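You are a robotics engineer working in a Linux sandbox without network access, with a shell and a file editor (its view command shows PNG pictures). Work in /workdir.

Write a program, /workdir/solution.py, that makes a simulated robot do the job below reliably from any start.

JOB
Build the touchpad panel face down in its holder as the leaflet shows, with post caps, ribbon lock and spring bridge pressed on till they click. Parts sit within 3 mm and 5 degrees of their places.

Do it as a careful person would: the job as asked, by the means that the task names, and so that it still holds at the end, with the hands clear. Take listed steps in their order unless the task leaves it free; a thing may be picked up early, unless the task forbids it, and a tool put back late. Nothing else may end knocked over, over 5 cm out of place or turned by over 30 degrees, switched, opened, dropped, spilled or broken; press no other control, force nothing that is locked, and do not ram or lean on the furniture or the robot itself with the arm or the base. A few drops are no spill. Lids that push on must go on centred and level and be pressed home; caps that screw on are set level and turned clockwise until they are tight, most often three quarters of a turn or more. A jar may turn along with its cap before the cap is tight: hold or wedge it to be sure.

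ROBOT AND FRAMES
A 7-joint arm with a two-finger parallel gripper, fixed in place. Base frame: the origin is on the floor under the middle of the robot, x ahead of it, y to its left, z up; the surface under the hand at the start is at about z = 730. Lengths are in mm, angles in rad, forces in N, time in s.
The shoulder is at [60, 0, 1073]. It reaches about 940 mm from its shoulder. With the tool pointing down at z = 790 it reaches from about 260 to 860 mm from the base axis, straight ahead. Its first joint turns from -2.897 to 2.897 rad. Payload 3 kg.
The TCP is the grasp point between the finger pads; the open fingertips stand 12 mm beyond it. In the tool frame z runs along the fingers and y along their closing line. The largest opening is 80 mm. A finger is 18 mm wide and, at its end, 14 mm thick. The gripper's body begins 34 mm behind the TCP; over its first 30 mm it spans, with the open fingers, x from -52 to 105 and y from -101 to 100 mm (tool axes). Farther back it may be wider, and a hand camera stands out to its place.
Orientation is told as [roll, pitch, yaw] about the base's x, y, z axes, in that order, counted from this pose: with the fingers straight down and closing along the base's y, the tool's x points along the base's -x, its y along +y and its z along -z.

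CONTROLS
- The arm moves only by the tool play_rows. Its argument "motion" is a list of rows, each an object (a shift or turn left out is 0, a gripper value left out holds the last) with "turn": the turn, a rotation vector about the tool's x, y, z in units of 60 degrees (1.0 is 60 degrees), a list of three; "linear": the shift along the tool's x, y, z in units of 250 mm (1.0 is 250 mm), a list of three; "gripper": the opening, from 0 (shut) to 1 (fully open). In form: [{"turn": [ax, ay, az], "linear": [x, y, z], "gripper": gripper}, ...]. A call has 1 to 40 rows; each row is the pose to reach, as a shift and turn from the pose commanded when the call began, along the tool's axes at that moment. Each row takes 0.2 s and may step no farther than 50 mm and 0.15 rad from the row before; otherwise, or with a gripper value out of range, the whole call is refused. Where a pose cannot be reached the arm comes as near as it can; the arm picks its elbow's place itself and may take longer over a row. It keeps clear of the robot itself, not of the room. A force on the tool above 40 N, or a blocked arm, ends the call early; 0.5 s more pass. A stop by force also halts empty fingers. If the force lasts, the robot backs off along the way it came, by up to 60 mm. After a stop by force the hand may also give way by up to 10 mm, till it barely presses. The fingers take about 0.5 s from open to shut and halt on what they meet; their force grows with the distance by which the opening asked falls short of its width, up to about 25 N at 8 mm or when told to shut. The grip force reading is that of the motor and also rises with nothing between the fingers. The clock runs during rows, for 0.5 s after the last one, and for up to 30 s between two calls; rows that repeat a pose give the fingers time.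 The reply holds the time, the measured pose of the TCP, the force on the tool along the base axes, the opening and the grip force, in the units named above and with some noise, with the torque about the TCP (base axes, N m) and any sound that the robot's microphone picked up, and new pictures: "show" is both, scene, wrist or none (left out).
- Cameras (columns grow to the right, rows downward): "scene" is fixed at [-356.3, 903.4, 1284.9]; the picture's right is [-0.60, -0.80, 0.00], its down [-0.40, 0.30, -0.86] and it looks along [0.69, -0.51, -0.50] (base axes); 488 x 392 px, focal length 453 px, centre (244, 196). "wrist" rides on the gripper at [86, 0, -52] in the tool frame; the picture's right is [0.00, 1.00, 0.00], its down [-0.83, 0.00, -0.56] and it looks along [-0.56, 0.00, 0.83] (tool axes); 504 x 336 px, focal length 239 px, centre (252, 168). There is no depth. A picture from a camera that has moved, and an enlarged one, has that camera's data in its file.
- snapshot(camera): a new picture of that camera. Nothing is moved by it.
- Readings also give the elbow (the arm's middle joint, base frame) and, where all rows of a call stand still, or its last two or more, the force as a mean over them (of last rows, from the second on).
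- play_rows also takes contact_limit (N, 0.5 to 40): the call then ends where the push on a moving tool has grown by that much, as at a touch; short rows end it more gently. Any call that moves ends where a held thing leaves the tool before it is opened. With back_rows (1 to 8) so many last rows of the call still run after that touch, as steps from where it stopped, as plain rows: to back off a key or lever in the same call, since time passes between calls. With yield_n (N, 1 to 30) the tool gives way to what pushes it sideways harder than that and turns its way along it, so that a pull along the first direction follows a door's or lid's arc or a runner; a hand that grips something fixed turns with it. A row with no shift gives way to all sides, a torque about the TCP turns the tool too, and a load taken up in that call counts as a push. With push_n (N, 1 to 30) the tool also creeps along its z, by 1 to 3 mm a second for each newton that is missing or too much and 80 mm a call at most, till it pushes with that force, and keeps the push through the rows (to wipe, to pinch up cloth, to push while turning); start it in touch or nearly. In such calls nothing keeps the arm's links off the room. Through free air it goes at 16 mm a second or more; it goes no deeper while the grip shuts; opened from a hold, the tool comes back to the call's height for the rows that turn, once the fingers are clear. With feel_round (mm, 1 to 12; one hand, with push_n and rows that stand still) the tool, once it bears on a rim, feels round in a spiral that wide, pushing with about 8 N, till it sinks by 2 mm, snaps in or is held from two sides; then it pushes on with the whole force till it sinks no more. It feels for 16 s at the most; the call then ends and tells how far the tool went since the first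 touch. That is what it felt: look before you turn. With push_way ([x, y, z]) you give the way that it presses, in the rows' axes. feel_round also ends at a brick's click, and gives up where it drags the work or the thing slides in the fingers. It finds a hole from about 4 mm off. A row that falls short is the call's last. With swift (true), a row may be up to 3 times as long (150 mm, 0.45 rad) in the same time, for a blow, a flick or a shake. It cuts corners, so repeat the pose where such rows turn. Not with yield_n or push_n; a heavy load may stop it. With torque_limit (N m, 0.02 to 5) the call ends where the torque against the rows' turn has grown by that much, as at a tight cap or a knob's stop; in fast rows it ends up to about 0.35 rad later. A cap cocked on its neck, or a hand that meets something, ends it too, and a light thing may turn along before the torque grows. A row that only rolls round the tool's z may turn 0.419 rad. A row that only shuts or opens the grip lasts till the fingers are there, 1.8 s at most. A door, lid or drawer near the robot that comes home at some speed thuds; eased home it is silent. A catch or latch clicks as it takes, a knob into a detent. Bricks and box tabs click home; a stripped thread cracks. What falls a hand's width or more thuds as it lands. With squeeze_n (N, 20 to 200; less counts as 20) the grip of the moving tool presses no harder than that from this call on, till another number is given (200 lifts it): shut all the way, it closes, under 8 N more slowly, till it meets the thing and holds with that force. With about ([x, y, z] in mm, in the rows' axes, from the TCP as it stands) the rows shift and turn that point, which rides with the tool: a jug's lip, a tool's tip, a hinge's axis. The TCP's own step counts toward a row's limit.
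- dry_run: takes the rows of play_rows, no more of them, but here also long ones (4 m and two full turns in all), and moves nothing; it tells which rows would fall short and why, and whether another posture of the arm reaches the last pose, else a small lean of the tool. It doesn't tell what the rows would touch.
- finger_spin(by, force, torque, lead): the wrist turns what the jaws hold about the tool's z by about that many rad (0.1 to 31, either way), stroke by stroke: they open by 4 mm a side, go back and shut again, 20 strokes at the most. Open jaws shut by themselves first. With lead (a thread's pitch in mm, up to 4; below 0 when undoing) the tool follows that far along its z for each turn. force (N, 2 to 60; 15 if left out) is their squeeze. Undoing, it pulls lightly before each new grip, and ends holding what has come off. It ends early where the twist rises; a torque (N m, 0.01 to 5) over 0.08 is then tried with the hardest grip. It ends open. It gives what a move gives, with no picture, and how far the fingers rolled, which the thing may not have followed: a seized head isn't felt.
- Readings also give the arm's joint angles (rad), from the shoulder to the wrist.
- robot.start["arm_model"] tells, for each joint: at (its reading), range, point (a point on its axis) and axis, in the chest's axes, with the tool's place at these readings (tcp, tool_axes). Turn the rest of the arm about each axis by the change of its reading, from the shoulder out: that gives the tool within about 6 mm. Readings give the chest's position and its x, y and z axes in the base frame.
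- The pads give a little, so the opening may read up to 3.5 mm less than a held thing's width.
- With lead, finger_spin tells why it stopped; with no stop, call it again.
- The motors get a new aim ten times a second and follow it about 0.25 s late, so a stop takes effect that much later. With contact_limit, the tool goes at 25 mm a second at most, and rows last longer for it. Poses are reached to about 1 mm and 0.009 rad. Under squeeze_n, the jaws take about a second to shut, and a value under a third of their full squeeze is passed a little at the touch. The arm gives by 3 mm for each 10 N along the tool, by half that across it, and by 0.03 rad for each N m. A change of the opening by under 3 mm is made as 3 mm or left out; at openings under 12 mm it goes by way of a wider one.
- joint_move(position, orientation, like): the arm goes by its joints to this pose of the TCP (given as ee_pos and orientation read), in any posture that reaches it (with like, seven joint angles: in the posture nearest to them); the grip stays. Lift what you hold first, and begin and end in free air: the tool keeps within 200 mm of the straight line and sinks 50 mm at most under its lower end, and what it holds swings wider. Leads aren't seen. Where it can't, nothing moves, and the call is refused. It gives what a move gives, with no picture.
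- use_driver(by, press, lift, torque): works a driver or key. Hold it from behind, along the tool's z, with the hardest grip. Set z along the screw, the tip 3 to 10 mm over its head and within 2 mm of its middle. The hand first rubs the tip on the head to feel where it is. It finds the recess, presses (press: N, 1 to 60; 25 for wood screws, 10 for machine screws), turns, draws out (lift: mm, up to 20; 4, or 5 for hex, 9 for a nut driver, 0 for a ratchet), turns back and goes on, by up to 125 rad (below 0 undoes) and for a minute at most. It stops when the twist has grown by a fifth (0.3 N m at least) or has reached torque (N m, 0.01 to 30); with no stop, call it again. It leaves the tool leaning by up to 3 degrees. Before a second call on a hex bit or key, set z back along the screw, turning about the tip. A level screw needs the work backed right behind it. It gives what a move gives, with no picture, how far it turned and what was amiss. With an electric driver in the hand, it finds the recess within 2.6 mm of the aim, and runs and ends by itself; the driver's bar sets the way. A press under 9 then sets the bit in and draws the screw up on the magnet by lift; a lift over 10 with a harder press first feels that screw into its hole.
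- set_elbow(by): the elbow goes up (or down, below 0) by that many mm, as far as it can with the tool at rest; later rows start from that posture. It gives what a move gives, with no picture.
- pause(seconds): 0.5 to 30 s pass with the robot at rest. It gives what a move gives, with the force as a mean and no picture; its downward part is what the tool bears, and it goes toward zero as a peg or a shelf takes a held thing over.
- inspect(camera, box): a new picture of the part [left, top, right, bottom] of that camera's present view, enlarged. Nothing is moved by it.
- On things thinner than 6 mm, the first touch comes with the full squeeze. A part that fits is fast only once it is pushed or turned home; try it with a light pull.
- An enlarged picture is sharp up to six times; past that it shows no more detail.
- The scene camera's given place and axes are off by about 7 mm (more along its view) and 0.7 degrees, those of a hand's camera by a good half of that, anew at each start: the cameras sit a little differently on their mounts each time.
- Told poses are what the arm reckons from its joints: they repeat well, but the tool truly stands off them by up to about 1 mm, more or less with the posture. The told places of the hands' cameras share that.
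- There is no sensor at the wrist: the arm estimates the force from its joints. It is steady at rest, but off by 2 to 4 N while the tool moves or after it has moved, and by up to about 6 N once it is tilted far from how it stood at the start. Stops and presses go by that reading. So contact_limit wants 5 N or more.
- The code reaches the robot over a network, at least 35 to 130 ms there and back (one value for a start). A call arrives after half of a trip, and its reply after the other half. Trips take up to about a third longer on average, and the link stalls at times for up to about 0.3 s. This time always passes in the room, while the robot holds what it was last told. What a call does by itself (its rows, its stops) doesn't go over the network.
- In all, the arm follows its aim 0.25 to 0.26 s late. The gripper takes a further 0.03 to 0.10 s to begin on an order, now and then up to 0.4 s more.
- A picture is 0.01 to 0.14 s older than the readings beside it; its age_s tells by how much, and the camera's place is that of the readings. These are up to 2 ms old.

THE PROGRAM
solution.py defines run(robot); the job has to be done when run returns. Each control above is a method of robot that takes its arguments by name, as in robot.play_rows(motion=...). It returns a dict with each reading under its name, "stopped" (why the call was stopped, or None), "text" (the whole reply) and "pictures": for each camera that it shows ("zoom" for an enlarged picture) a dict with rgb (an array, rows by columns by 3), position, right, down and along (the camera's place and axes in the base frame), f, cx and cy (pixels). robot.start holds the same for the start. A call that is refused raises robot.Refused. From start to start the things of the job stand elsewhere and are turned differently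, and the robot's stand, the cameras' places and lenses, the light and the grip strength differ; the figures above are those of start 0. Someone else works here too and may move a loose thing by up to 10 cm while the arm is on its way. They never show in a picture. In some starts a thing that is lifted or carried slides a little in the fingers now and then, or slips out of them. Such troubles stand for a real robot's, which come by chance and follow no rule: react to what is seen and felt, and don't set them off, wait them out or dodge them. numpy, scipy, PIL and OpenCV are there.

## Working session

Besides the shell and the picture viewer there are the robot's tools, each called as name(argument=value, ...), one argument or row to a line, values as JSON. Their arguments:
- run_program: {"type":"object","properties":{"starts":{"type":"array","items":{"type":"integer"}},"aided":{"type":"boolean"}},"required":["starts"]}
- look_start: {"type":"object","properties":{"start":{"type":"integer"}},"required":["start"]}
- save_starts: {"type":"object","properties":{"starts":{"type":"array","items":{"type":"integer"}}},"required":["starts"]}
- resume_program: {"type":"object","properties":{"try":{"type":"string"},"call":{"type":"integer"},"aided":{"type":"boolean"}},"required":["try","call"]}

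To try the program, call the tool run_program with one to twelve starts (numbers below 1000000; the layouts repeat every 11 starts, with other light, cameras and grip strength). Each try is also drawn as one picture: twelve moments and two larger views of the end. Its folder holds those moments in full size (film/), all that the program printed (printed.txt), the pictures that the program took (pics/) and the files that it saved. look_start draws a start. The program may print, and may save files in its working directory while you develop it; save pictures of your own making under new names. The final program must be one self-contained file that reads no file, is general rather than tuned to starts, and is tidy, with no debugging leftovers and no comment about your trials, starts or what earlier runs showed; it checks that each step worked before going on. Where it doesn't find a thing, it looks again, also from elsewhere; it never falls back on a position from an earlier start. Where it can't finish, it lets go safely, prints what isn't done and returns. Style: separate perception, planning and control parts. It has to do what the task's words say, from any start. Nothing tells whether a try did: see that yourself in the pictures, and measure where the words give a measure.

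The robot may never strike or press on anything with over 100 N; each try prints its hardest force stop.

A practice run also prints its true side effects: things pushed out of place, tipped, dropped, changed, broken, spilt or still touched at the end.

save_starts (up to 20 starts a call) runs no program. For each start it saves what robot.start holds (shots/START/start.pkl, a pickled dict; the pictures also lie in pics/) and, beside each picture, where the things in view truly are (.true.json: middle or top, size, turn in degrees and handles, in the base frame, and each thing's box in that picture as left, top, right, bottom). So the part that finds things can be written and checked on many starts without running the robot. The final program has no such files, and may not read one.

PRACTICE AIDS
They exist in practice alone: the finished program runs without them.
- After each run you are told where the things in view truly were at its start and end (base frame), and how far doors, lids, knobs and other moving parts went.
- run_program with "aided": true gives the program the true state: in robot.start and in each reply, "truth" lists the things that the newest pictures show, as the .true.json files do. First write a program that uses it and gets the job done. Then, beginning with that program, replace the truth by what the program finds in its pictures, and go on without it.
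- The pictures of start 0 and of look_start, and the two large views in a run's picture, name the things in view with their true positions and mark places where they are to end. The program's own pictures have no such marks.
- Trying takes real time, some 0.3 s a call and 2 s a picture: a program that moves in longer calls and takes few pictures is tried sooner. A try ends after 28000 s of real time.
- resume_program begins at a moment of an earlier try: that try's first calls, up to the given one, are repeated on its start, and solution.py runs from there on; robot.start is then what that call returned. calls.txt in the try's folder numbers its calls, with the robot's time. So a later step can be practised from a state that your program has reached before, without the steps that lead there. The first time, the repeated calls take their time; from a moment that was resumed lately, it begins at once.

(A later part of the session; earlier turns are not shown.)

View /workdir/view/m_scene.png

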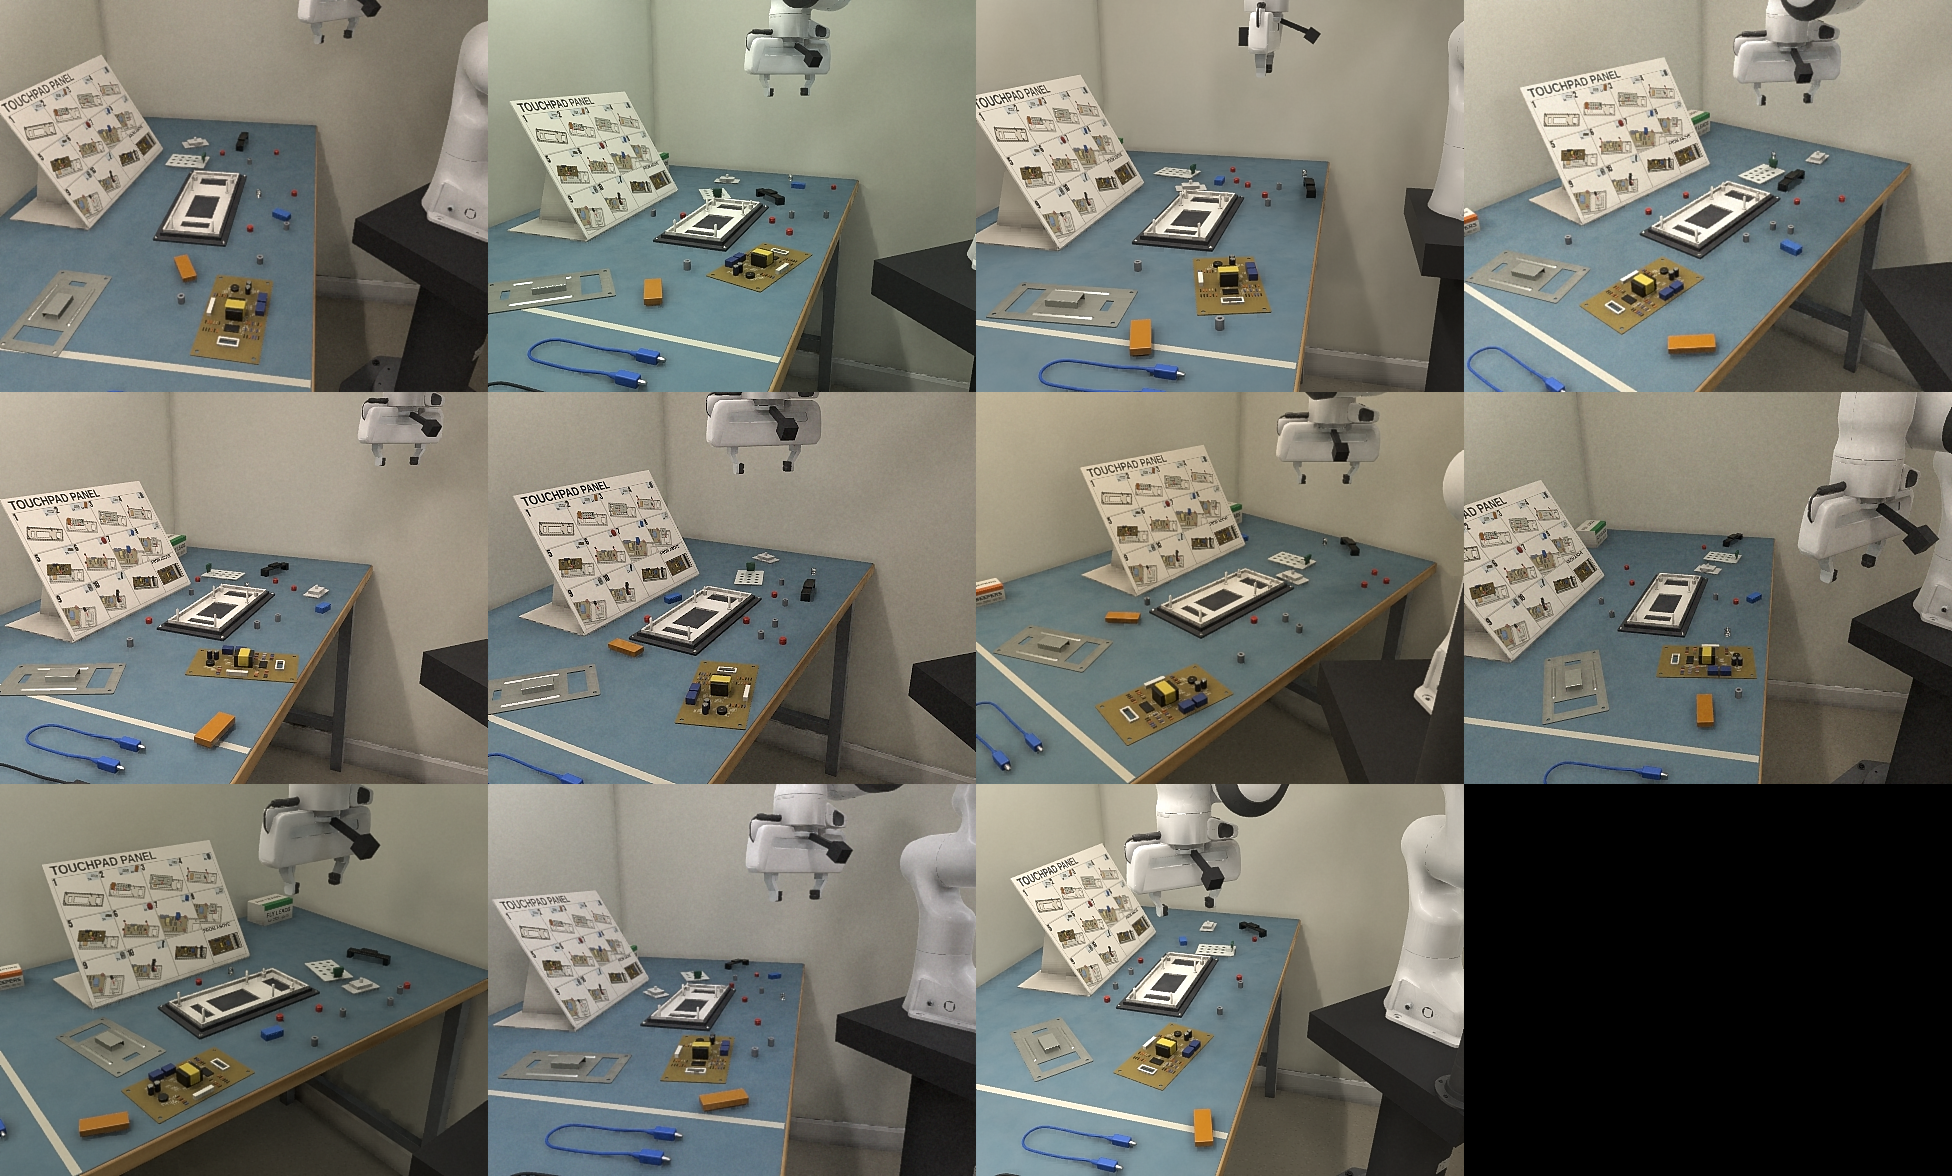

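View /workdir/view/m_wrist.png

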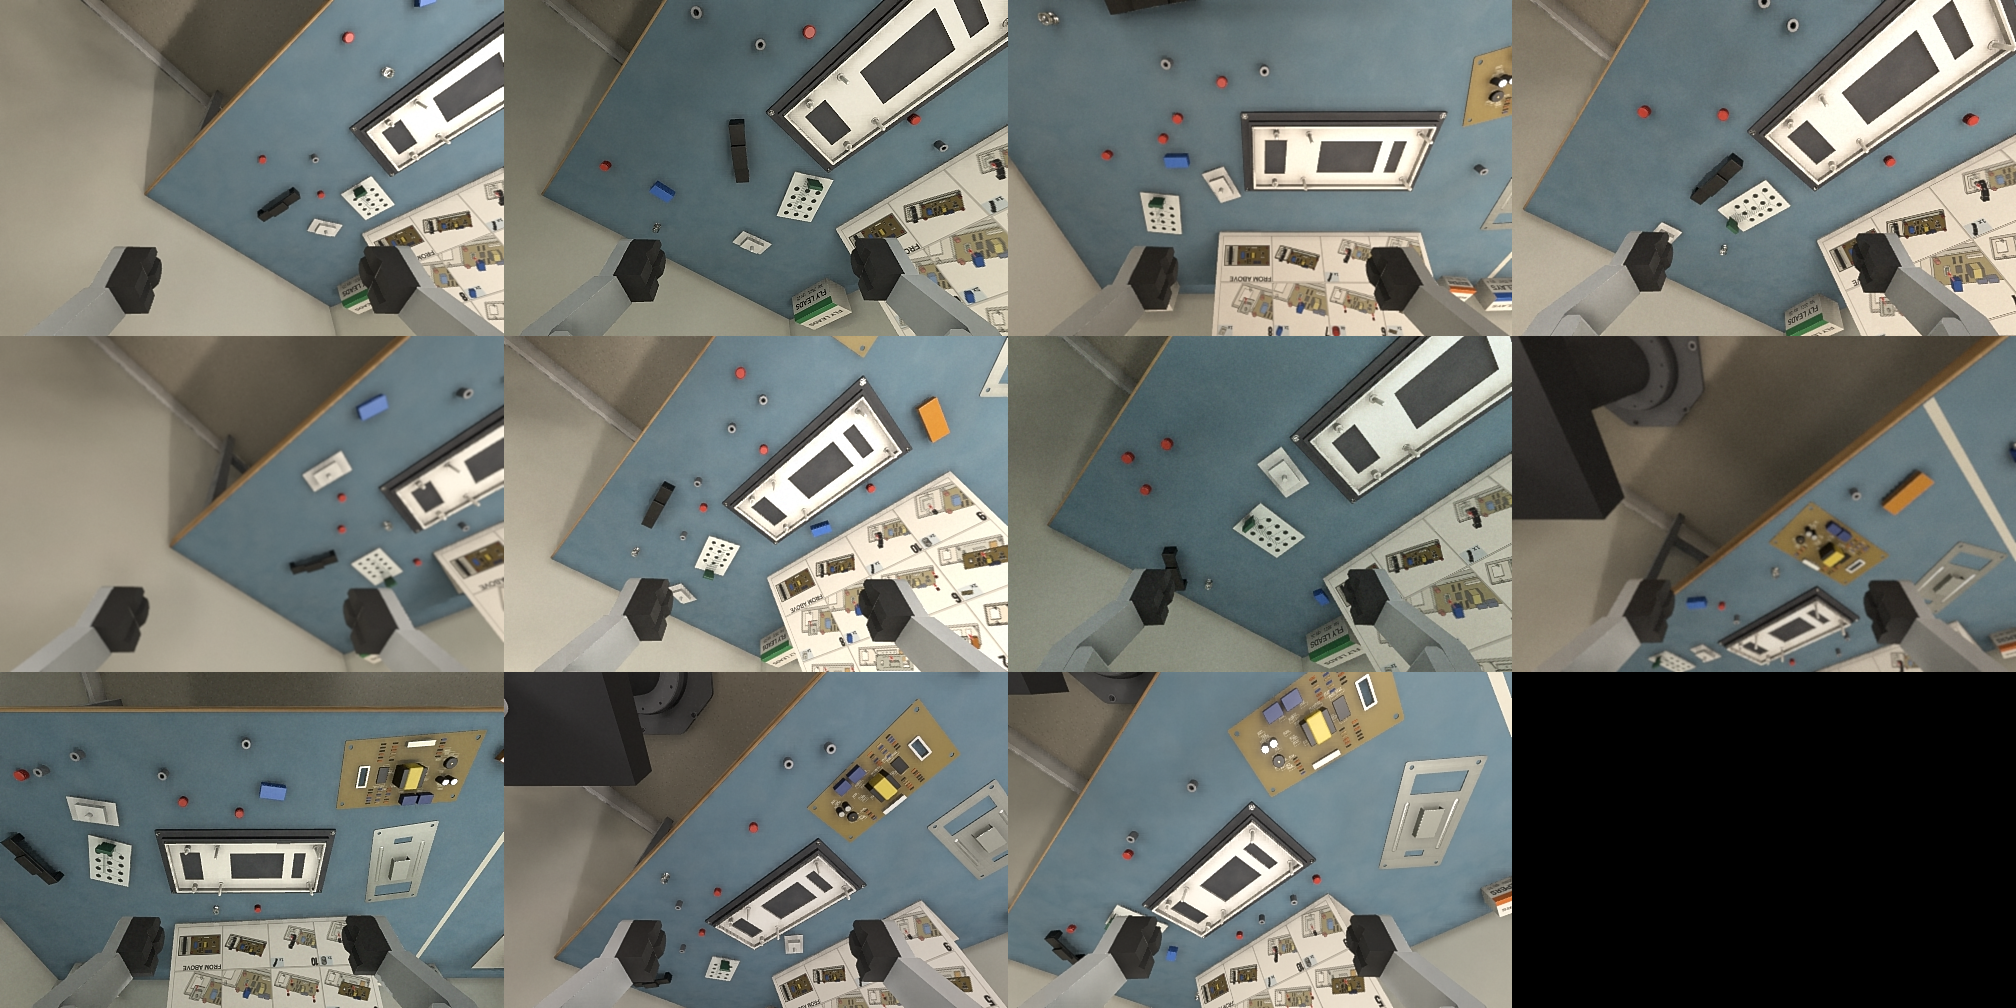

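```bash
cd /workdir; cat > dev/lib0.py <<'E'
import numpy as np, pickle, cv2
from scipy.spatial.transform import Rotation as Rot
R0=np.diag([-1.,1.,-1.])
def R_of(o): return Rot.from_euler('xyz',o).as_matrix()@R0
def o_of(R): return Rot.from_matrix(R@R0.T).as_euler('xyz')
def down(yaw,pitch=0.): return Rot.from_euler('z',yaw).as_matrix()@Rot.from_euler('y',pitch).as_matrix()@R0
class Arm:
    def __init__(s,robot):
        s.r=robot; s.last=robot.start; s.sync(); s.n=0
    def sync(s):
        s.p=np.array(s.last['ee_pos'],float); s.R=R_of(s.last['orientation'])
    def go(s,p,R=None,grip=None,step=40.,hold=1,**kw):
        p=np.array(p,float); R=s.R if R is None else R
        d=s.R.T@(p-s.p); rv=Rot.from_matrix(s.R.T@R).as_rotvec()
        n=int(max(1,np.ceil(np.linalg.norm(d)/step),np.ceil(np.linalg.norm(rv)/0.14)))
        rows=[]
        for i in list(range(1,n+1))+[n]*hold:
            row={'linear':(d*i/n/250).tolist(),'turn':(rv*i/n/(np.pi/3)).tolist()}
            if grip is not None: row['gripper']=grip/80
            rows.append(row)
        s.last=s.r.play_rows(motion=rows,**kw)
        if s.last['stopped']: print('STOP',s.last['stopped']); s.sync()
        else: s.p,s.R=p,R
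        return s.last
    def snap(s,name,cam='wrist',box=None):
        r=s.r.snapshot(camera=cam) if box is None else s.r.inspect(camera=cam,box=box)
        pic=list(r['pictures'].values())[0]
        pickle.dump(dict(pic=pic,truth=r.get('truth'),ee=s.last['ee_pos'],o=s.last['orientation']),open(name+'.pkl','wb'))
        cv2.imwrite(name+'.png',pic['rgb'][:,:,::-1])
        return r
E
cat dev/lib0.py > solution.py; cat >> solution.py <<'E'
def run(robot):
    a=Arm(robot)
    print(robot.start.get('truth'))
    r=a.snap('leaf_scene','scene',[0,55,200,230]); print(r['text'])
    a.go([560,100,1050],down(0,-0.2))
    print(a.last['text'])
    r=a.snap('l0'); print(r['text'])
    a.go([640,100,1050],down(0,-0.25))
    r=a.snap('l1'); print(a.last['text'])
    for i,b in enumerate([[100,60,260,170],[240,60,400,170],[100,150,260,260],[240,150,400,260]]):
        r=a.snap(f'l1_{i}',box=b)
    print(r['text'])
E
```

```text
(no output)
```

run_program(
  starts=[8],
  aided=true,
)

```text
start 8: the program ran to its end; ended at 3 s after 9 calls; force stops 0; side effects: none; picture: runs/003_start8/film.png
truly, at the start (base frame, mm): display lens middle [462.0, 498.0, 737.0], turned 158.0 degrees; touchpad middle [648.0, -140.0, 745.0], turned 161.0 degrees; backing plate middle [663.0, 397.0, 736.0], turned -170.0 degrees; circuit board middle [483.0, 345.0, 742.0], turned -86.0 degrees; grey spacer middle [455.0, -117.0, 738.0], turned -112.0 degrees; grey spacer middle [476.0, -177.0, 738.0], turned -133.0 degrees; grey spacer middle [439.0, 113.0, 738.0], turned 57.0 degrees; grey spacer middle [482.0, -6.0, 738.0], turned 120.0 degrees; door button middle [543.0, -130.0, 742.0], turned 170.0 degrees; button spring middle [777.0, 45.0, 738.0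], turned -52.0 degrees; post cap middle [525.0, 15.0, 736.0], turned 66.0 degrees; post cap middle [483.0, -211.0, 736.0], turned 89.0 degrees; post cap middle [545.0, 101.0, 736.0], turned -120.0 degrees; post cap middle [776.0, 133.0, 736.0], turned -79.0 degrees; ribbon lock middle [508.0, 152.0, 737.0], turned 172.0 degrees; spring bridge middle [638.0, -268.0, 743.0], turned -71.0 degrees
truly, at the end (base frame, mm): display lens middle [462.0, 498.0, 737.0], turned 158.0 degrees; touchpad middle [648.0, -140.0, 745.0], turned 161.0 degrees; backing plate middle [663.0, 397.0, 736.0], turned -170.0 degrees; circuit board middle [483.0, 345.0, 742.0], turned -86.0 degrees; grey spacer middle [455.0, -117.0, 738.0], turned -112.0 degrees; grey spacer middle [476.0, -177.0, 738.0], turned -133.0 degrees; grey spacer middle [439.0, 113.0, 738.0], turned 57.0 degrees; grey spacer middle [482.0, -6.0, 738.0], turned 120.0 degrees; door button middle [543.0, -130.0, 742.0], turned 170.0 degrees; button spring middle [777.0, 45.0, 738.0], turned -52.0 degrees; post cap middle [525.0, 15.0, 736.0], turned 66.0 degrees; post cap middle [483.0, -211.0, 736.0], turned 89.0 degrees; post cap middle [545.0, 101.0, 736.0], turned -120.0 degrees; post cap middle [776.0, 133.0, 736.0], turned -79.0 degrees; ribbon lock middle [508.0, 152.0, 737.0], turned 172.0 degrees; spring bridge middle [638.0, -268.0, 743.0], turned -71.0 degrees
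op_z': [730.0, 746.0]}, {'name': 'grey spacer', 'centre': [476.0, -177.0, 738.0], 'size': [12.0, 12.0, 16.0], 'yaw': -133.0, 'tilt': 0, 'foot_top_z': [730.0, 746.0]}, {'name': 'grey spacer', 'centre': [439.0, 113.0, 738.0], 'size': [12.0, 12.0, 16.0], 'yaw': 57.0, 'tilt': 0, 'foot_top_z': [730.0, 746.0]}, {'name': 'grey spacer', 'centre': [482.0, -6.0, 738.0], 'size': [12.0, 12.0, 16.0], 'yaw': 120.0, 'tilt': 0, 'foot_top_z': [730.0, 746.0]}, {'name': 'door button', 'centre': [543.0, -130.0, 742.0], 'size': [42.0, 72.0, 25.0], 'yaw': 170.0, 'tilt': 0, 'foot_top_z': [730.0, 755.0]}, {'name': 'button spring', 'centre': [777.0, 45.0, 738.0], 'size': [14.0, 14.0, 16.0], 'yaw': -52.0, 'tilt': 0, 'foot_top_z': [730.0, 746.0]}, {'name': 'post cap', 'centre': [525.0, 15.0, 736.0], 'size': [14.0, 14.0, 12.0], 'yaw': 66.0, 'tilt': 0, 'foot_top_z': [730.0, 742.0]}, {'name': 'post cap', 'centre': [483.0, -211.0, 736.0], 'size': [14.0, 14.0, 12.0], 'yaw': 89.0, 'tilt': 0, 'foot_top_z': [730.0, 742.0]}, {'name': 'post cap', 'centre': [545.0, 101.0, 736.0], 'size': [14.0, 14.0, 12.0], 'yaw': -120.0, 'tilt': 0, 'foot_top_z': [730.0, 742.0]}, {'name': 'post cap', 'centre': [776.0, 133.0, 736.0], 'size': [14.0, 14.0, 12.0], 'yaw': -79.0, 'tilt': 0, 'foot_top_z': [730.0, 742.0]}, {'name': 'ribbon lock', 'centre': [508.0, 152.0, 737.0], 'size': [20.0, 38.0, 14.0], 'yaw': 172.0, 'tilt': 0, 'foot_top_z': [730.0, 744.0]}, {'name': 'spring bridge', 'centre': [638.0, -268.0, 743.0], 'size': [22.0, 104.0, 26.0], 'yaw': -71.0, 'tilt': 0, 'foot_top_z': [730.0, 756.0]}]
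2.24 times; it has an f, cx and cy of its own
time_s: 1.4
ee_pos: [560.1, 99.5, 1050.1]
orientation: [0.0, -0.197, 0.0]
wrist_force: [1.0, 0.6, -1.9]
moment: [0.06, 0.07, -0.12]
opening: 80.0
grasp_force: 0.0
joint angles: [0.237, -0.175, -0.031, 2.384, -0.068, 0.742, 0.251]
elbow: [86.1, 4.1, 1399.0]
joints allow a turn about the tool's z of: [1.92, -4.014]
chest position: [-0.1, 0.1, 1073.0]
chest axes: [[1.0, 0.0, 0.0], [0.0, 1.0, 0.0], [0.0, 0.0, 1.0]]
taken
time_s: 2.9
ee_pos: [639.8, 99.7, 1049.9]
orientation: [0.004, -0.246, 0.001]
wrist_force: [1.4, -0.3, -1.9]
moment: [0.1, 0.03, 0.04]
opening: 80.0
grasp_force: 0.1
joint angles: [0.222, 0.033, -0.044, 2.159, -0.059, 0.707, 0.215]
elbow: [151.2, 17.0, 1385.9]
joints allow a turn about the tool's z of: [1.745, -3.84]
chest position: [-0.1, 0.1, 1073.0]
chest axes: [[1.0, 0.0, 0.0], [0.0, 1.0, 0.0], [0.0, 0.0, 1.0]]
3.05 times; it has an f, cx and cy of its own
```

```bash
cd /workdir; ls runs/003_start8 runs/003_start8/*/; cd runs/003_start8; python3 -c "
import cv2,numpy as np
a=cv2.imread('leaf_scene.png');b=cv2.imread('l1.png');print(a.shape,b.shape)
L=[cv2.imread(f'l1_{i}.png') for i in range(4)];print([l.shape for l in L])
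"
```

```text
runs/003_start8:
calls.txt
film
film.png
l0.pkl
l0.png
l1.pkl
l1.png
l1_0.pkl
l1_0.png
l1_1.pkl
l1_1.png
l1_2.pkl
l1_2.png
l1_3.pkl
l1_3.png
leaf_scene.pkl
leaf_scene.png
pics
printed.txt
solution.py

runs/003_start8/film/:
00_0s.png
01_0s.png
02_0s.png
03_0s.png
04_0s.png
05_0s.png
06_3s.png
07_3s.png
08_3s.png
09_3s.png
10_3s.png
11_3s.png

runs/003_start8/pics/:
000_scene.json
000_scene.png
000_wrist.json
000_wrist.png
001_zoom.json
001_zoom.png
003_wrist.json
003_wrist.png
005_wrist.json
005_wrist.png
006_zoom.json
006_zoom.png
007_zoom.json
007_zoom.png
008_zoom.json
008_zoom.png
009_zoom.json
009_zoom.png
(392, 488, 3) (336, 504, 3)
[(336, 504, 3), (336, 504, 3), (336, 504, 3), (336, 504, 3)]
```

View /workdir/runs/003_start8/film.png

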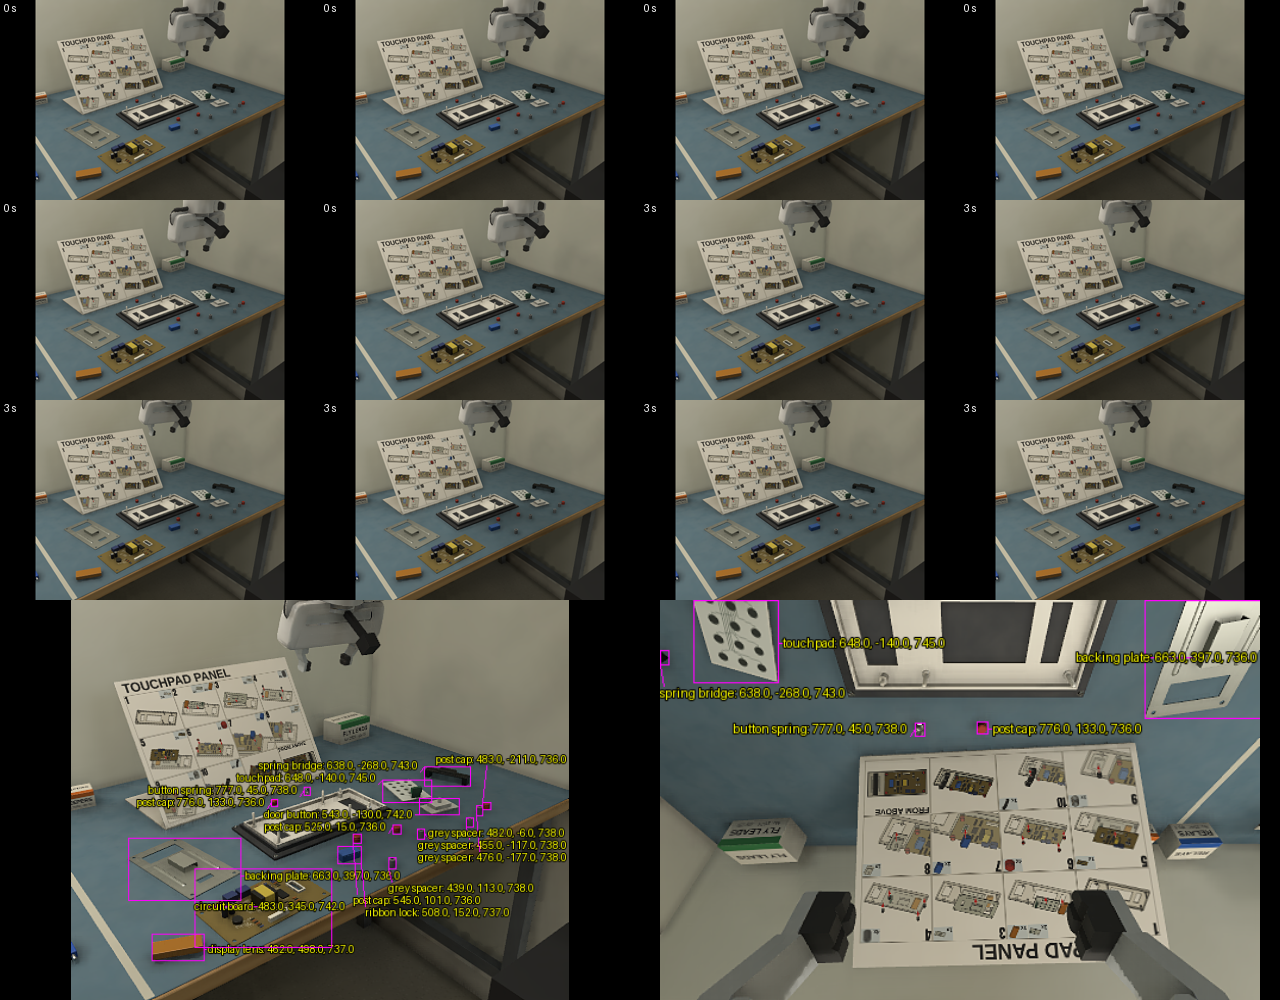

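View /workdir/runs/003_start8/l1.png

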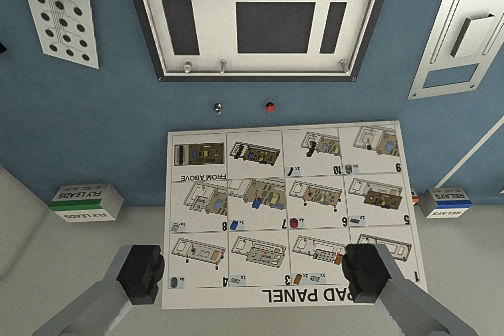

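```bash
cd /workdir; cat dev/lib0.py > solution.py; cat >> solution.py <<'E'
def proj(pic,P):
    d=np.array(P)-pic['position']; z=d@pic['along']
    return np.array([pic['cx']+pic['f']*(d@pic['right'])/z, pic['cy']+pic['f']*(d@pic['down'])/z])
def run(robot):
    a=Arm(robot)
    a.go([560,100,1050],down(0,-0.2))
    a.go([720,110,1040],down(0,-0.45))
    r=a.snap('l1')
    k=0
    for y in range(20,250,55):
        for x in range(110,400,75):
            a.snap(f'z_{y}_{x}',box=[x-5,y-5,x+91,y+59])
E
```

```text
(no output)
```

run_program(
  starts=[8],
)

```text
start 8: the program ran to its end; ended at 5 s after 23 calls; force stops 0; side effects: none; picture: runs/004_start8/film.png
truly, at the start (base frame, mm): display lens middle [462.0, 498.0, 737.0], turned 158.0 degrees; touchpad middle [648.0, -140.0, 745.0], turned 161.0 degrees; backing plate middle [663.0, 397.0, 736.0], turned -170.0 degrees; circuit board middle [483.0, 345.0, 742.0], turned -86.0 degrees; grey spacer middle [455.0, -117.0, 738.0], turned -112.0 degrees; grey spacer middle [476.0, -177.0, 738.0], turned -133.0 degrees; grey spacer middle [439.0, 113.0, 738.0], turned 57.0 degrees; grey spacer middle [482.0, -6.0, 738.0], turned 120.0 degrees; door button middle [543.0, -130.0, 742.0], turned 170.0 degrees; button spring middle [777.0, 45.0, 738.0], turned -52.0 degrees; post cap middle [525.0, 15.0, 736.0], turned 66.0 degrees; post cap middle [483.0, -211.0, 736.0], turned 89.0 degrees; post cap middle [545.0, 101.0, 736.0], turned -120.0 degrees; post cap middle [776.0, 133.0, 736.0], turned -79.0 degrees; ribbon lock middle [508.0, 152.0, 737.0], turned 172.0 degrees; spring bridge middle [638.0, -268.0, 743.0], turned -71.0 degrees
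truly, at the end (base frame, mm): display lens middle [462.0, 498.0, 737.0], turned 158.0 degrees; touchpad middle [648.0, -140.0, 745.0], turned 161.0 degrees; backing plate middle [663.0, 397.0, 736.0], turned -170.0 degrees; circuit board middle [483.0, 345.0, 742.0], turned -86.0 degrees; grey spacer middle [455.0, -117.0, 738.0], turned -112.0 degrees; grey spacer middle [476.0, -177.0, 738.0], turned -133.0 degrees; grey spacer middle [439.0, 113.0, 738.0], turned 57.0 degrees; grey spacer middle [482.0, -6.0, 738.0], turned 120.0 degrees; door button middle [543.0, -130.0, 742.0], turned 170.0 degrees; button spring middle [777.0, 45.0, 738.0], turned -52.0 degrees; post cap middle [525.0, 15.0, 736.0], turned 66.0 degrees; post cap middle [483.0, -211.0, 736.0], turned 89.0 degrees; post cap middle [545.0, 101.0, 736.0], turned -120.0 degrees; post cap middle [776.0, 133.0, 736.0], turned -79.0 degrees; ribbon lock middle [508.0, 152.0, 737.0], turned 172.0 degrees; spring bridge middle [638.0, -268.0, 743.0], turned -71.0 degrees
```

```bash
cd /workdir; cat > dev/leaf.py <<'E'
import pickle,glob,cv2,numpy as np
d='runs/004_start8/'
base=pickle.load(open(d+'l1.pkl','rb'))['pic']
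S=5.25
W,H=int(504*S),int(336*S)
M=cv2.resize(base['rgb'],(W,H),interpolation=cv2.INTER_CUBIC)
for f in glob.glob(d+'z_*.pkl'):
    p=pickle.load(open(f,'rb'))['pic']
    k=p['f']/base['f']
    A=np.array([[S/k,0,S*(base['cx']-p['cx']/k)],[0,S/k,S*(base['cy']-p['cy']/k)]])
    w=cv2.warpAffine(p['rgb'],A,(W,H)); m=cv2.warpAffine(np.ones(p['rgb'].shape[:2],np.uint8)*255,A,(W,H))
    M[m==255]=w[m==255]
M=M[::-1,::-1]
cv2.imwrite('view/leaf.png',M[:,:,::-1])
E
python3 dev/leaf.py
```

```text
(no output)
```

View /workdir/view/leaf.png

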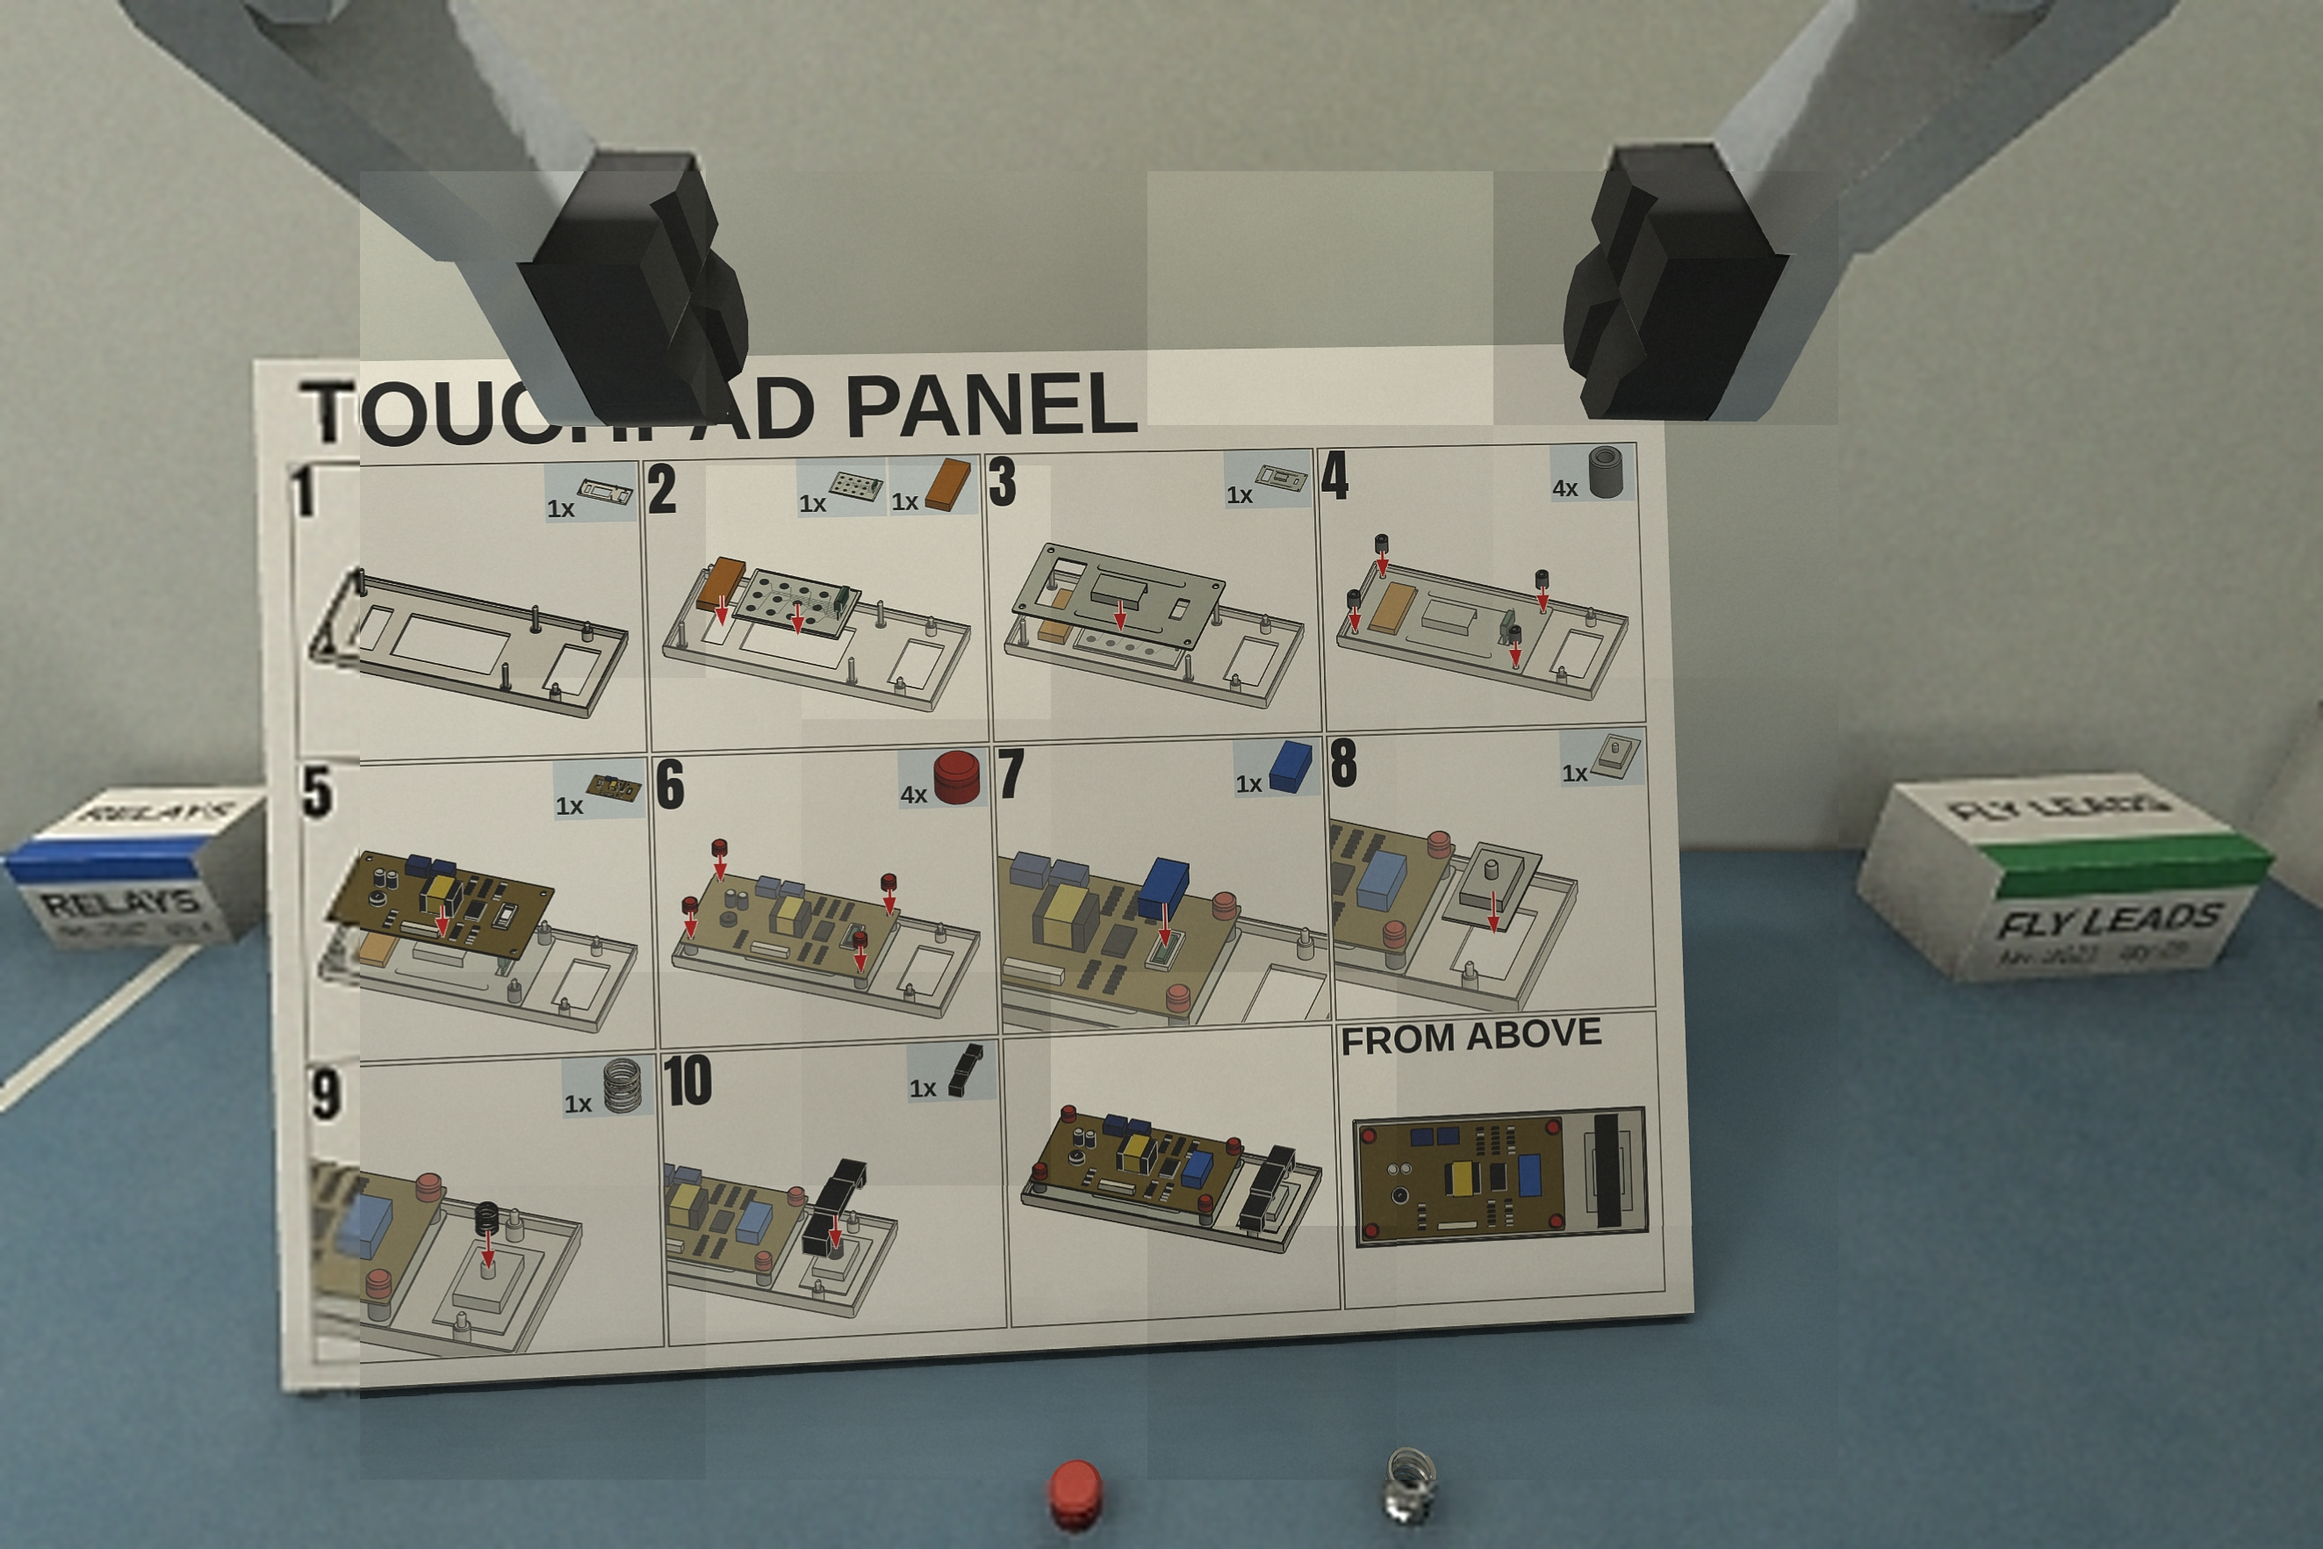

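```bash
cd /workdir; cat >> dev/lib0.py <<'E'
CAM_P=np.array([86.,0,-52]); 
CAM_A=np.array([-0.5621,0,0.8271])
def proj(pic,P):
    d=np.array(P,float)-pic['position']; z=d@pic['along']
    return np.stack([pic['cx']+pic['f']*(d@pic['right'])/z, pic['cy']+pic['f']*(d@pic['down'])/z],-1)
def backproj(pic,uv,z):
    uv=np.array(uv,float)
    d=np.array(pic['along'])+((uv[...,0:1]-pic['cx'])*pic['right']+(uv[...,1:2]-pic['cy'])*pic['down'])/pic['f']
    return pic['position']+d*((z-pic['position'][2])/d[...,2:3])
def view(a,name,P,dist,yaw,pitch,rad,off=0.15):
    R=down(yaw,pitch)
    dirn=Rot.from_euler('y',off).as_matrix()@CAM_A
    c=np.array(P)-dist*(R@dirn)
    p=c-R@CAM_P
    a.go(p,R)
    u=np.array([252.,168-239*np.tan(off)])
    h=max(28,239*rad/dist)
    a.snap(name,box=[int(max(0,u[0]-1.5*h)),int(max(0,u[1]-h)),int(min(504,u[0]+1.5*h)),int(u[1]+h)])
    print(name,a.last['ee_pos'],a.last['orientation'],p.round(1))
E
python3 -c "
exec(open('dev/lib0.py').read())
p=pickle.load(open('shots/8/start.pkl','rb'))['pictures']['wrist']
print(backproj(p,[[156,157],[336,157],[170,221],[322,221]],736))
"
cat dev/lib0.py > solution.py; cat >> solution.py <<'E'
def run(robot):
    a=Arm(robot)
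    parts=[('lens',[462,498,737],158,40),('plate',[663,397,736],-170,105),('board',[483,345,742],-86,85),('lock',[508,152,737],172,28),('spacer',[439,113,738],0,14),('cap',[525,15,736],0,14),('button',[543,-130,742],170,45),('pad',[648,-140,745],161,60),('bridge',[638,-268,743],-71,60),('spring',[777,45,738],0,14)]
    for n,P,yaw,rad in parts:
        az=np.arctan2(P[1],P[0]); d=max(170,rad*2.2)
        view(a,n+'_top',P,d,az,0.45,rad)
        view(a,n+'_a',P,d,az+(0.9 if n!='spring' else 0.3),-0.1,rad)
        view(a,n+'_b',P,d,az-(0.7 if n!='spring' else 0.3),-0.4,rad)
        a.go(a.p+[0,0,60],down(az))
    F=[645,110,740]
    view(a,'frame_top',F,230,0,0.45,105)
    for i,y in enumerate([-100,-35,35,100]):
        view(a,f'frame_top{i}',[645,110+y,740],190,0,0.45,65)
        view(a,f'frame_a{i}',[645,110+y,740],200,0,-0.3,55)
E
```

```text
[[575.35024264 -37.41214996 736.        ]
 [575.5838058  260.26968762 736.        ]
 [726.1262959  -43.46091065 736.        ]
 [726.4068562  261.87673861 736.        ]]
```

run_program(
  starts=[8],
  aided=true,
)

```text
start 8: the program ran to its end; ended at 116 s after 88 calls; force stops 0; side effects: none; picture: runs/005_start8/film.png
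truly, at the start (base frame, mm): display lens middle [462.0, 498.0, 737.0], turned 158.0 degrees; touchpad middle [648.0, -140.0, 745.0], turned 161.0 degrees; backing plate middle [663.0, 397.0, 736.0], turned -170.0 degrees; circuit board middle [483.0, 345.0, 742.0], turned -86.0 degrees; grey spacer middle [455.0, -117.0, 738.0], turned -112.0 degrees; grey spacer middle [476.0, -177.0, 738.0], turned -133.0 degrees; grey spacer middle [439.0, 113.0, 738.0], turned 57.0 degrees; grey spacer middle [482.0, -6.0, 738.0], turned 120.0 degrees; door button middle [543.0, -130.0, 742.0], turned 170.0 degrees; button spring middle [777.0, 45.0, 738.0], turned -52.0 degrees; post cap middle [525.0, 15.0, 736.0], turned 66.0 degrees; post cap middle [483.0, -211.0, 736.0], turned 89.0 degrees; post cap middle [545.0, 101.0, 736.0], turned -120.0 degrees; post cap middle [776.0, 133.0, 736.0], turned -79.0 degrees; ribbon lock middle [508.0, 152.0, 737.0], turned 172.0 degrees; spring bridge middle [638.0, -268.0, 743.0], turned -71.0 degrees
truly, at the end (base frame, mm): display lens middle [462.0, 498.0, 737.0], turned 158.0 degrees; touchpad middle [648.0, -140.0, 745.0], turned 161.0 degrees; backing plate middle [663.0, 397.0, 736.0], turned -170.0 degrees; circuit board middle [483.0, 345.0, 742.0], turned -86.0 degrees; grey spacer middle [455.0, -117.0, 738.0], turned -112.0 degrees; grey spacer middle [476.0, -177.0, 738.0], turned -133.0 degrees; grey spacer middle [439.0, 113.0, 738.0], turned 57.0 degrees; grey spacer middle [482.0, -6.0, 738.0], turned 120.0 degrees; door button middle [543.0, -130.0, 742.0], turned 170.0 degrees; button spring middle [777.0, 45.0, 738.0], turned -52.0 degrees; post cap middle [525.0, 15.0, 736.0], turned 66.0 degrees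; post cap middle [483.0, -211.0, 736.0], turned 89.0 degrees; post cap middle [545.0, 101.0, 736.0], turned -120.0 degrees; post cap middle [776.0, 133.0, 736.0], turned -79.0 degrees; ribbon lock middle [508.0, 152.0, 737.0], turned 172.0 degrees; spring bridge middle [638.0, -268.0, 743.0], turned -71.0 degrees
31] [590.3 408.8 874.6]
board_top [468.5, 384.3, 829.4] [0.003, 0.34, 0.689] [528.1 377.2 844.8]
board_a [424.5, 341.7, 836.3] [-0.085, -0.166, 1.597] [482.7 338.5 858.6]
board_b [385.1, 349.3, 826.7] [0.084, -0.476, -0.052] [442.5 348.2 851.4]
lock_top [517.6, 179.2, 796.3] [0.038, 0.347, 0.374] [561.  167.9 822.8]
lock_a [465.3, 160.9, 807.4] [-0.061, -0.187, 1.264] [508.9 154.2 839.1]
lock_b [438.9, 169.3, 801.8] [0.103, -0.452, -0.387] [482.4 163.1 835.2]
spacer_top [435.8, 160.3, 850.3] [0.037, -0.047, 0.354] [492.6 126.8 823.8]
spacer_a [383.4, 143.5, 839.0] [-0.389, -0.421, 1.347] [440.  115.1 840.1]
spacer_b [376.1, 146.2, 835.1] [-0.243, -0.658, 0.829] [413.8 125.1 836.2]
cap_top [442.4, 195.2, 884.4] [-0.303, 0.09, 1.253] [580.3  16.6 821.8]
cap_a [425.9, 142.2, 880.3] [-0.462, -0.059, 2.274] [526.4  16.9 838.1]
cap_b [407.9, 125.9, 864.3] [-0.021, -0.861, 0.647] [503.1  32.4 834.2]
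button_top [505.7, 140.9, 931.1] [-0.239, -0.129, 1.171] [ 596.8 -142.9  827.8]
button_a [485.7, 99.3, 915.6] [-0.567, -0.239, 2.056] [ 544.9 -128.5  844.1]
button_b [471.9, 94.3, 904.7] [-0.265, -0.845, 1.049] [ 526.4 -107.5  840.2]
pad_top [465.4, 271.2, 937.9] [-0.443, 0.19, 1.473] [ 702.1 -151.7  830.8]
pad_a [461.6, 216.2, 940.0] [-0.445, 0.112, 2.51] [ 649.8 -138.5  847.1]
pad_b [451.2, 195.5, 925.3] [-0.286, -0.845, 1.086] [ 630.9 -117.9  843.2]
bridge_top [589.0, 288.3, 998.1] [-0.391, 0.126, 1.316] [ 689.  -289.4  828.8]
bridge_a [576.6, 232.6, 996.1] [-0.475, 0.031, 2.344] [ 640.1 -266.9  845.1]
bridge_b [562.3, 215.1, 980.1] [-0.156, -0.882, 0.826] [ 625.3 -243.2  841.2]
spring_top [258.6, 358.6, 855.3] [-0.508, 0.307, 1.691] [832.3  48.2 823.8]
spring_a [268.9, 304.9, 864.7] [-0.49, -0.04, 2.222] [779.2  45.8 840.1]
spring_b [273.4, 276.7, 855.1] [-0.529, -0.581, 1.841] [749.9  51.7 836.2]
frame_top [225.8, 231.6, 820.8] [-0.443, -0.024, 1.604] [700.5 110.  885.8]
frame_top0 [331.2, 251.5, 832.3] [-0.443, -0.024, 1.606] [700.4  10.  845.8]
frame_a0 [334.6, 226.5, 825.4] [-0.455, -0.213, 1.695] [606.6  10.  862.5]
frame_top1 [284.4, 318.2, 776.3] [-0.499, 0.463, 1.353] [700.4  75.  845.8]
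frame_a1 [275.4, 225.3, 797.2] [-0.456, -0.211, 1.69] [606.6  75.  862.5]
frame_top2 [221.0, 317.2, 746.4] [-0.503, 0.464, 1.353] [700.4 145.  845.8]
frame_a2 [212.2, 223.8, 767.5] [-0.454, -0.208, 1.697] [606.6 145.  862.5]
frame_top3 [161.8, 315.7, 718.8] [-0.504, 0.463, 1.352] [700.4 210.  845.8]
frame_a3 [157.8, 269.2, 728.6] [-0.447, 0.129, 1.531] [606.6 210.  862.5]
```

```bash
cd /workdir; grep -v "^\[{" runs/005_start8/printed.txt | head -12; head -30 runs/005_start8/calls.txt | cut -c1-250
```

```text
lens_top [499.5, 537.7, 823.0] [0.0, 0.449, 0.821] [499.6 538.6 822.8]
lens_a [461.8, 499.4, 839.1] [0.002, -0.1, 1.726] [461.6 500.3 839.1]
lens_b [434.2, 494.4, 835.2] [0.0, -0.399, 0.12] [434.3 494.6 835.2]
plate_top [644.3, 440.7, 885.1] [0.014, 0.342, 0.609] [710.6 425.5 882.8]
plate_a [595.5, 380.2, 885.0] [-0.082, -0.169, 1.518] [659.2 367.9 890.2]
plate_b [526.3, 417.8, 866.3] [0.089, -0.47, -0.131] [590.3 408.8 874.6]
board_top [468.5, 384.3, 829.4] [0.003, 0.34, 0.689] [528.1 377.2 844.8]
board_a [424.5, 341.7, 836.3] [-0.085, -0.166, 1.597] [482.7 338.5 858.6]
board_b [385.1, 349.3, 826.7] [0.084, -0.476, -0.052] [442.5 348.2 851.4]
lock_top [517.6, 179.2, 796.3] [0.038, 0.347, 0.374] [561.  167.9 822.8]
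lock_a [465.3, 160.9, 807.4] [-0.061, -0.187, 1.264] [508.9 154.2 839.1]
lock_b [438.9, 169.3, 801.8] [0.103, -0.452, -0.387] [482.4 163.1 835.2]
1 3.4 s play_rows
2 3.5 s inspect
3 5.8 s play_rows
4 5.9 s inspect
5 9.1 s play_rows
6 9.2 s inspect
7 11.2 s play_rows
8 13.5 s play_rows
9 13.5 s inspect
10 16.2 s play_rows
11 16.2 s inspect
12 19.4 s play_rows
13 19.5 s inspect
14 21.5 s play_rows
15 23.1 s play_rows
16 23.1 s inspect
17 25.5 s play_rows
18 25.6 s inspect
19 28.8 s play_rows
20 28.9 s inspect
21 30.8 s play_rows
22 32.8 s play_rows
23 32.9 s inspect
24 35.3 s play_rows
25 35.4 s inspect
26 38.5 s play_rows
27 38.6 s inspect
28 40.8 s play_rows
29 41.8 s play_rows
30 41.9 s inspect
```

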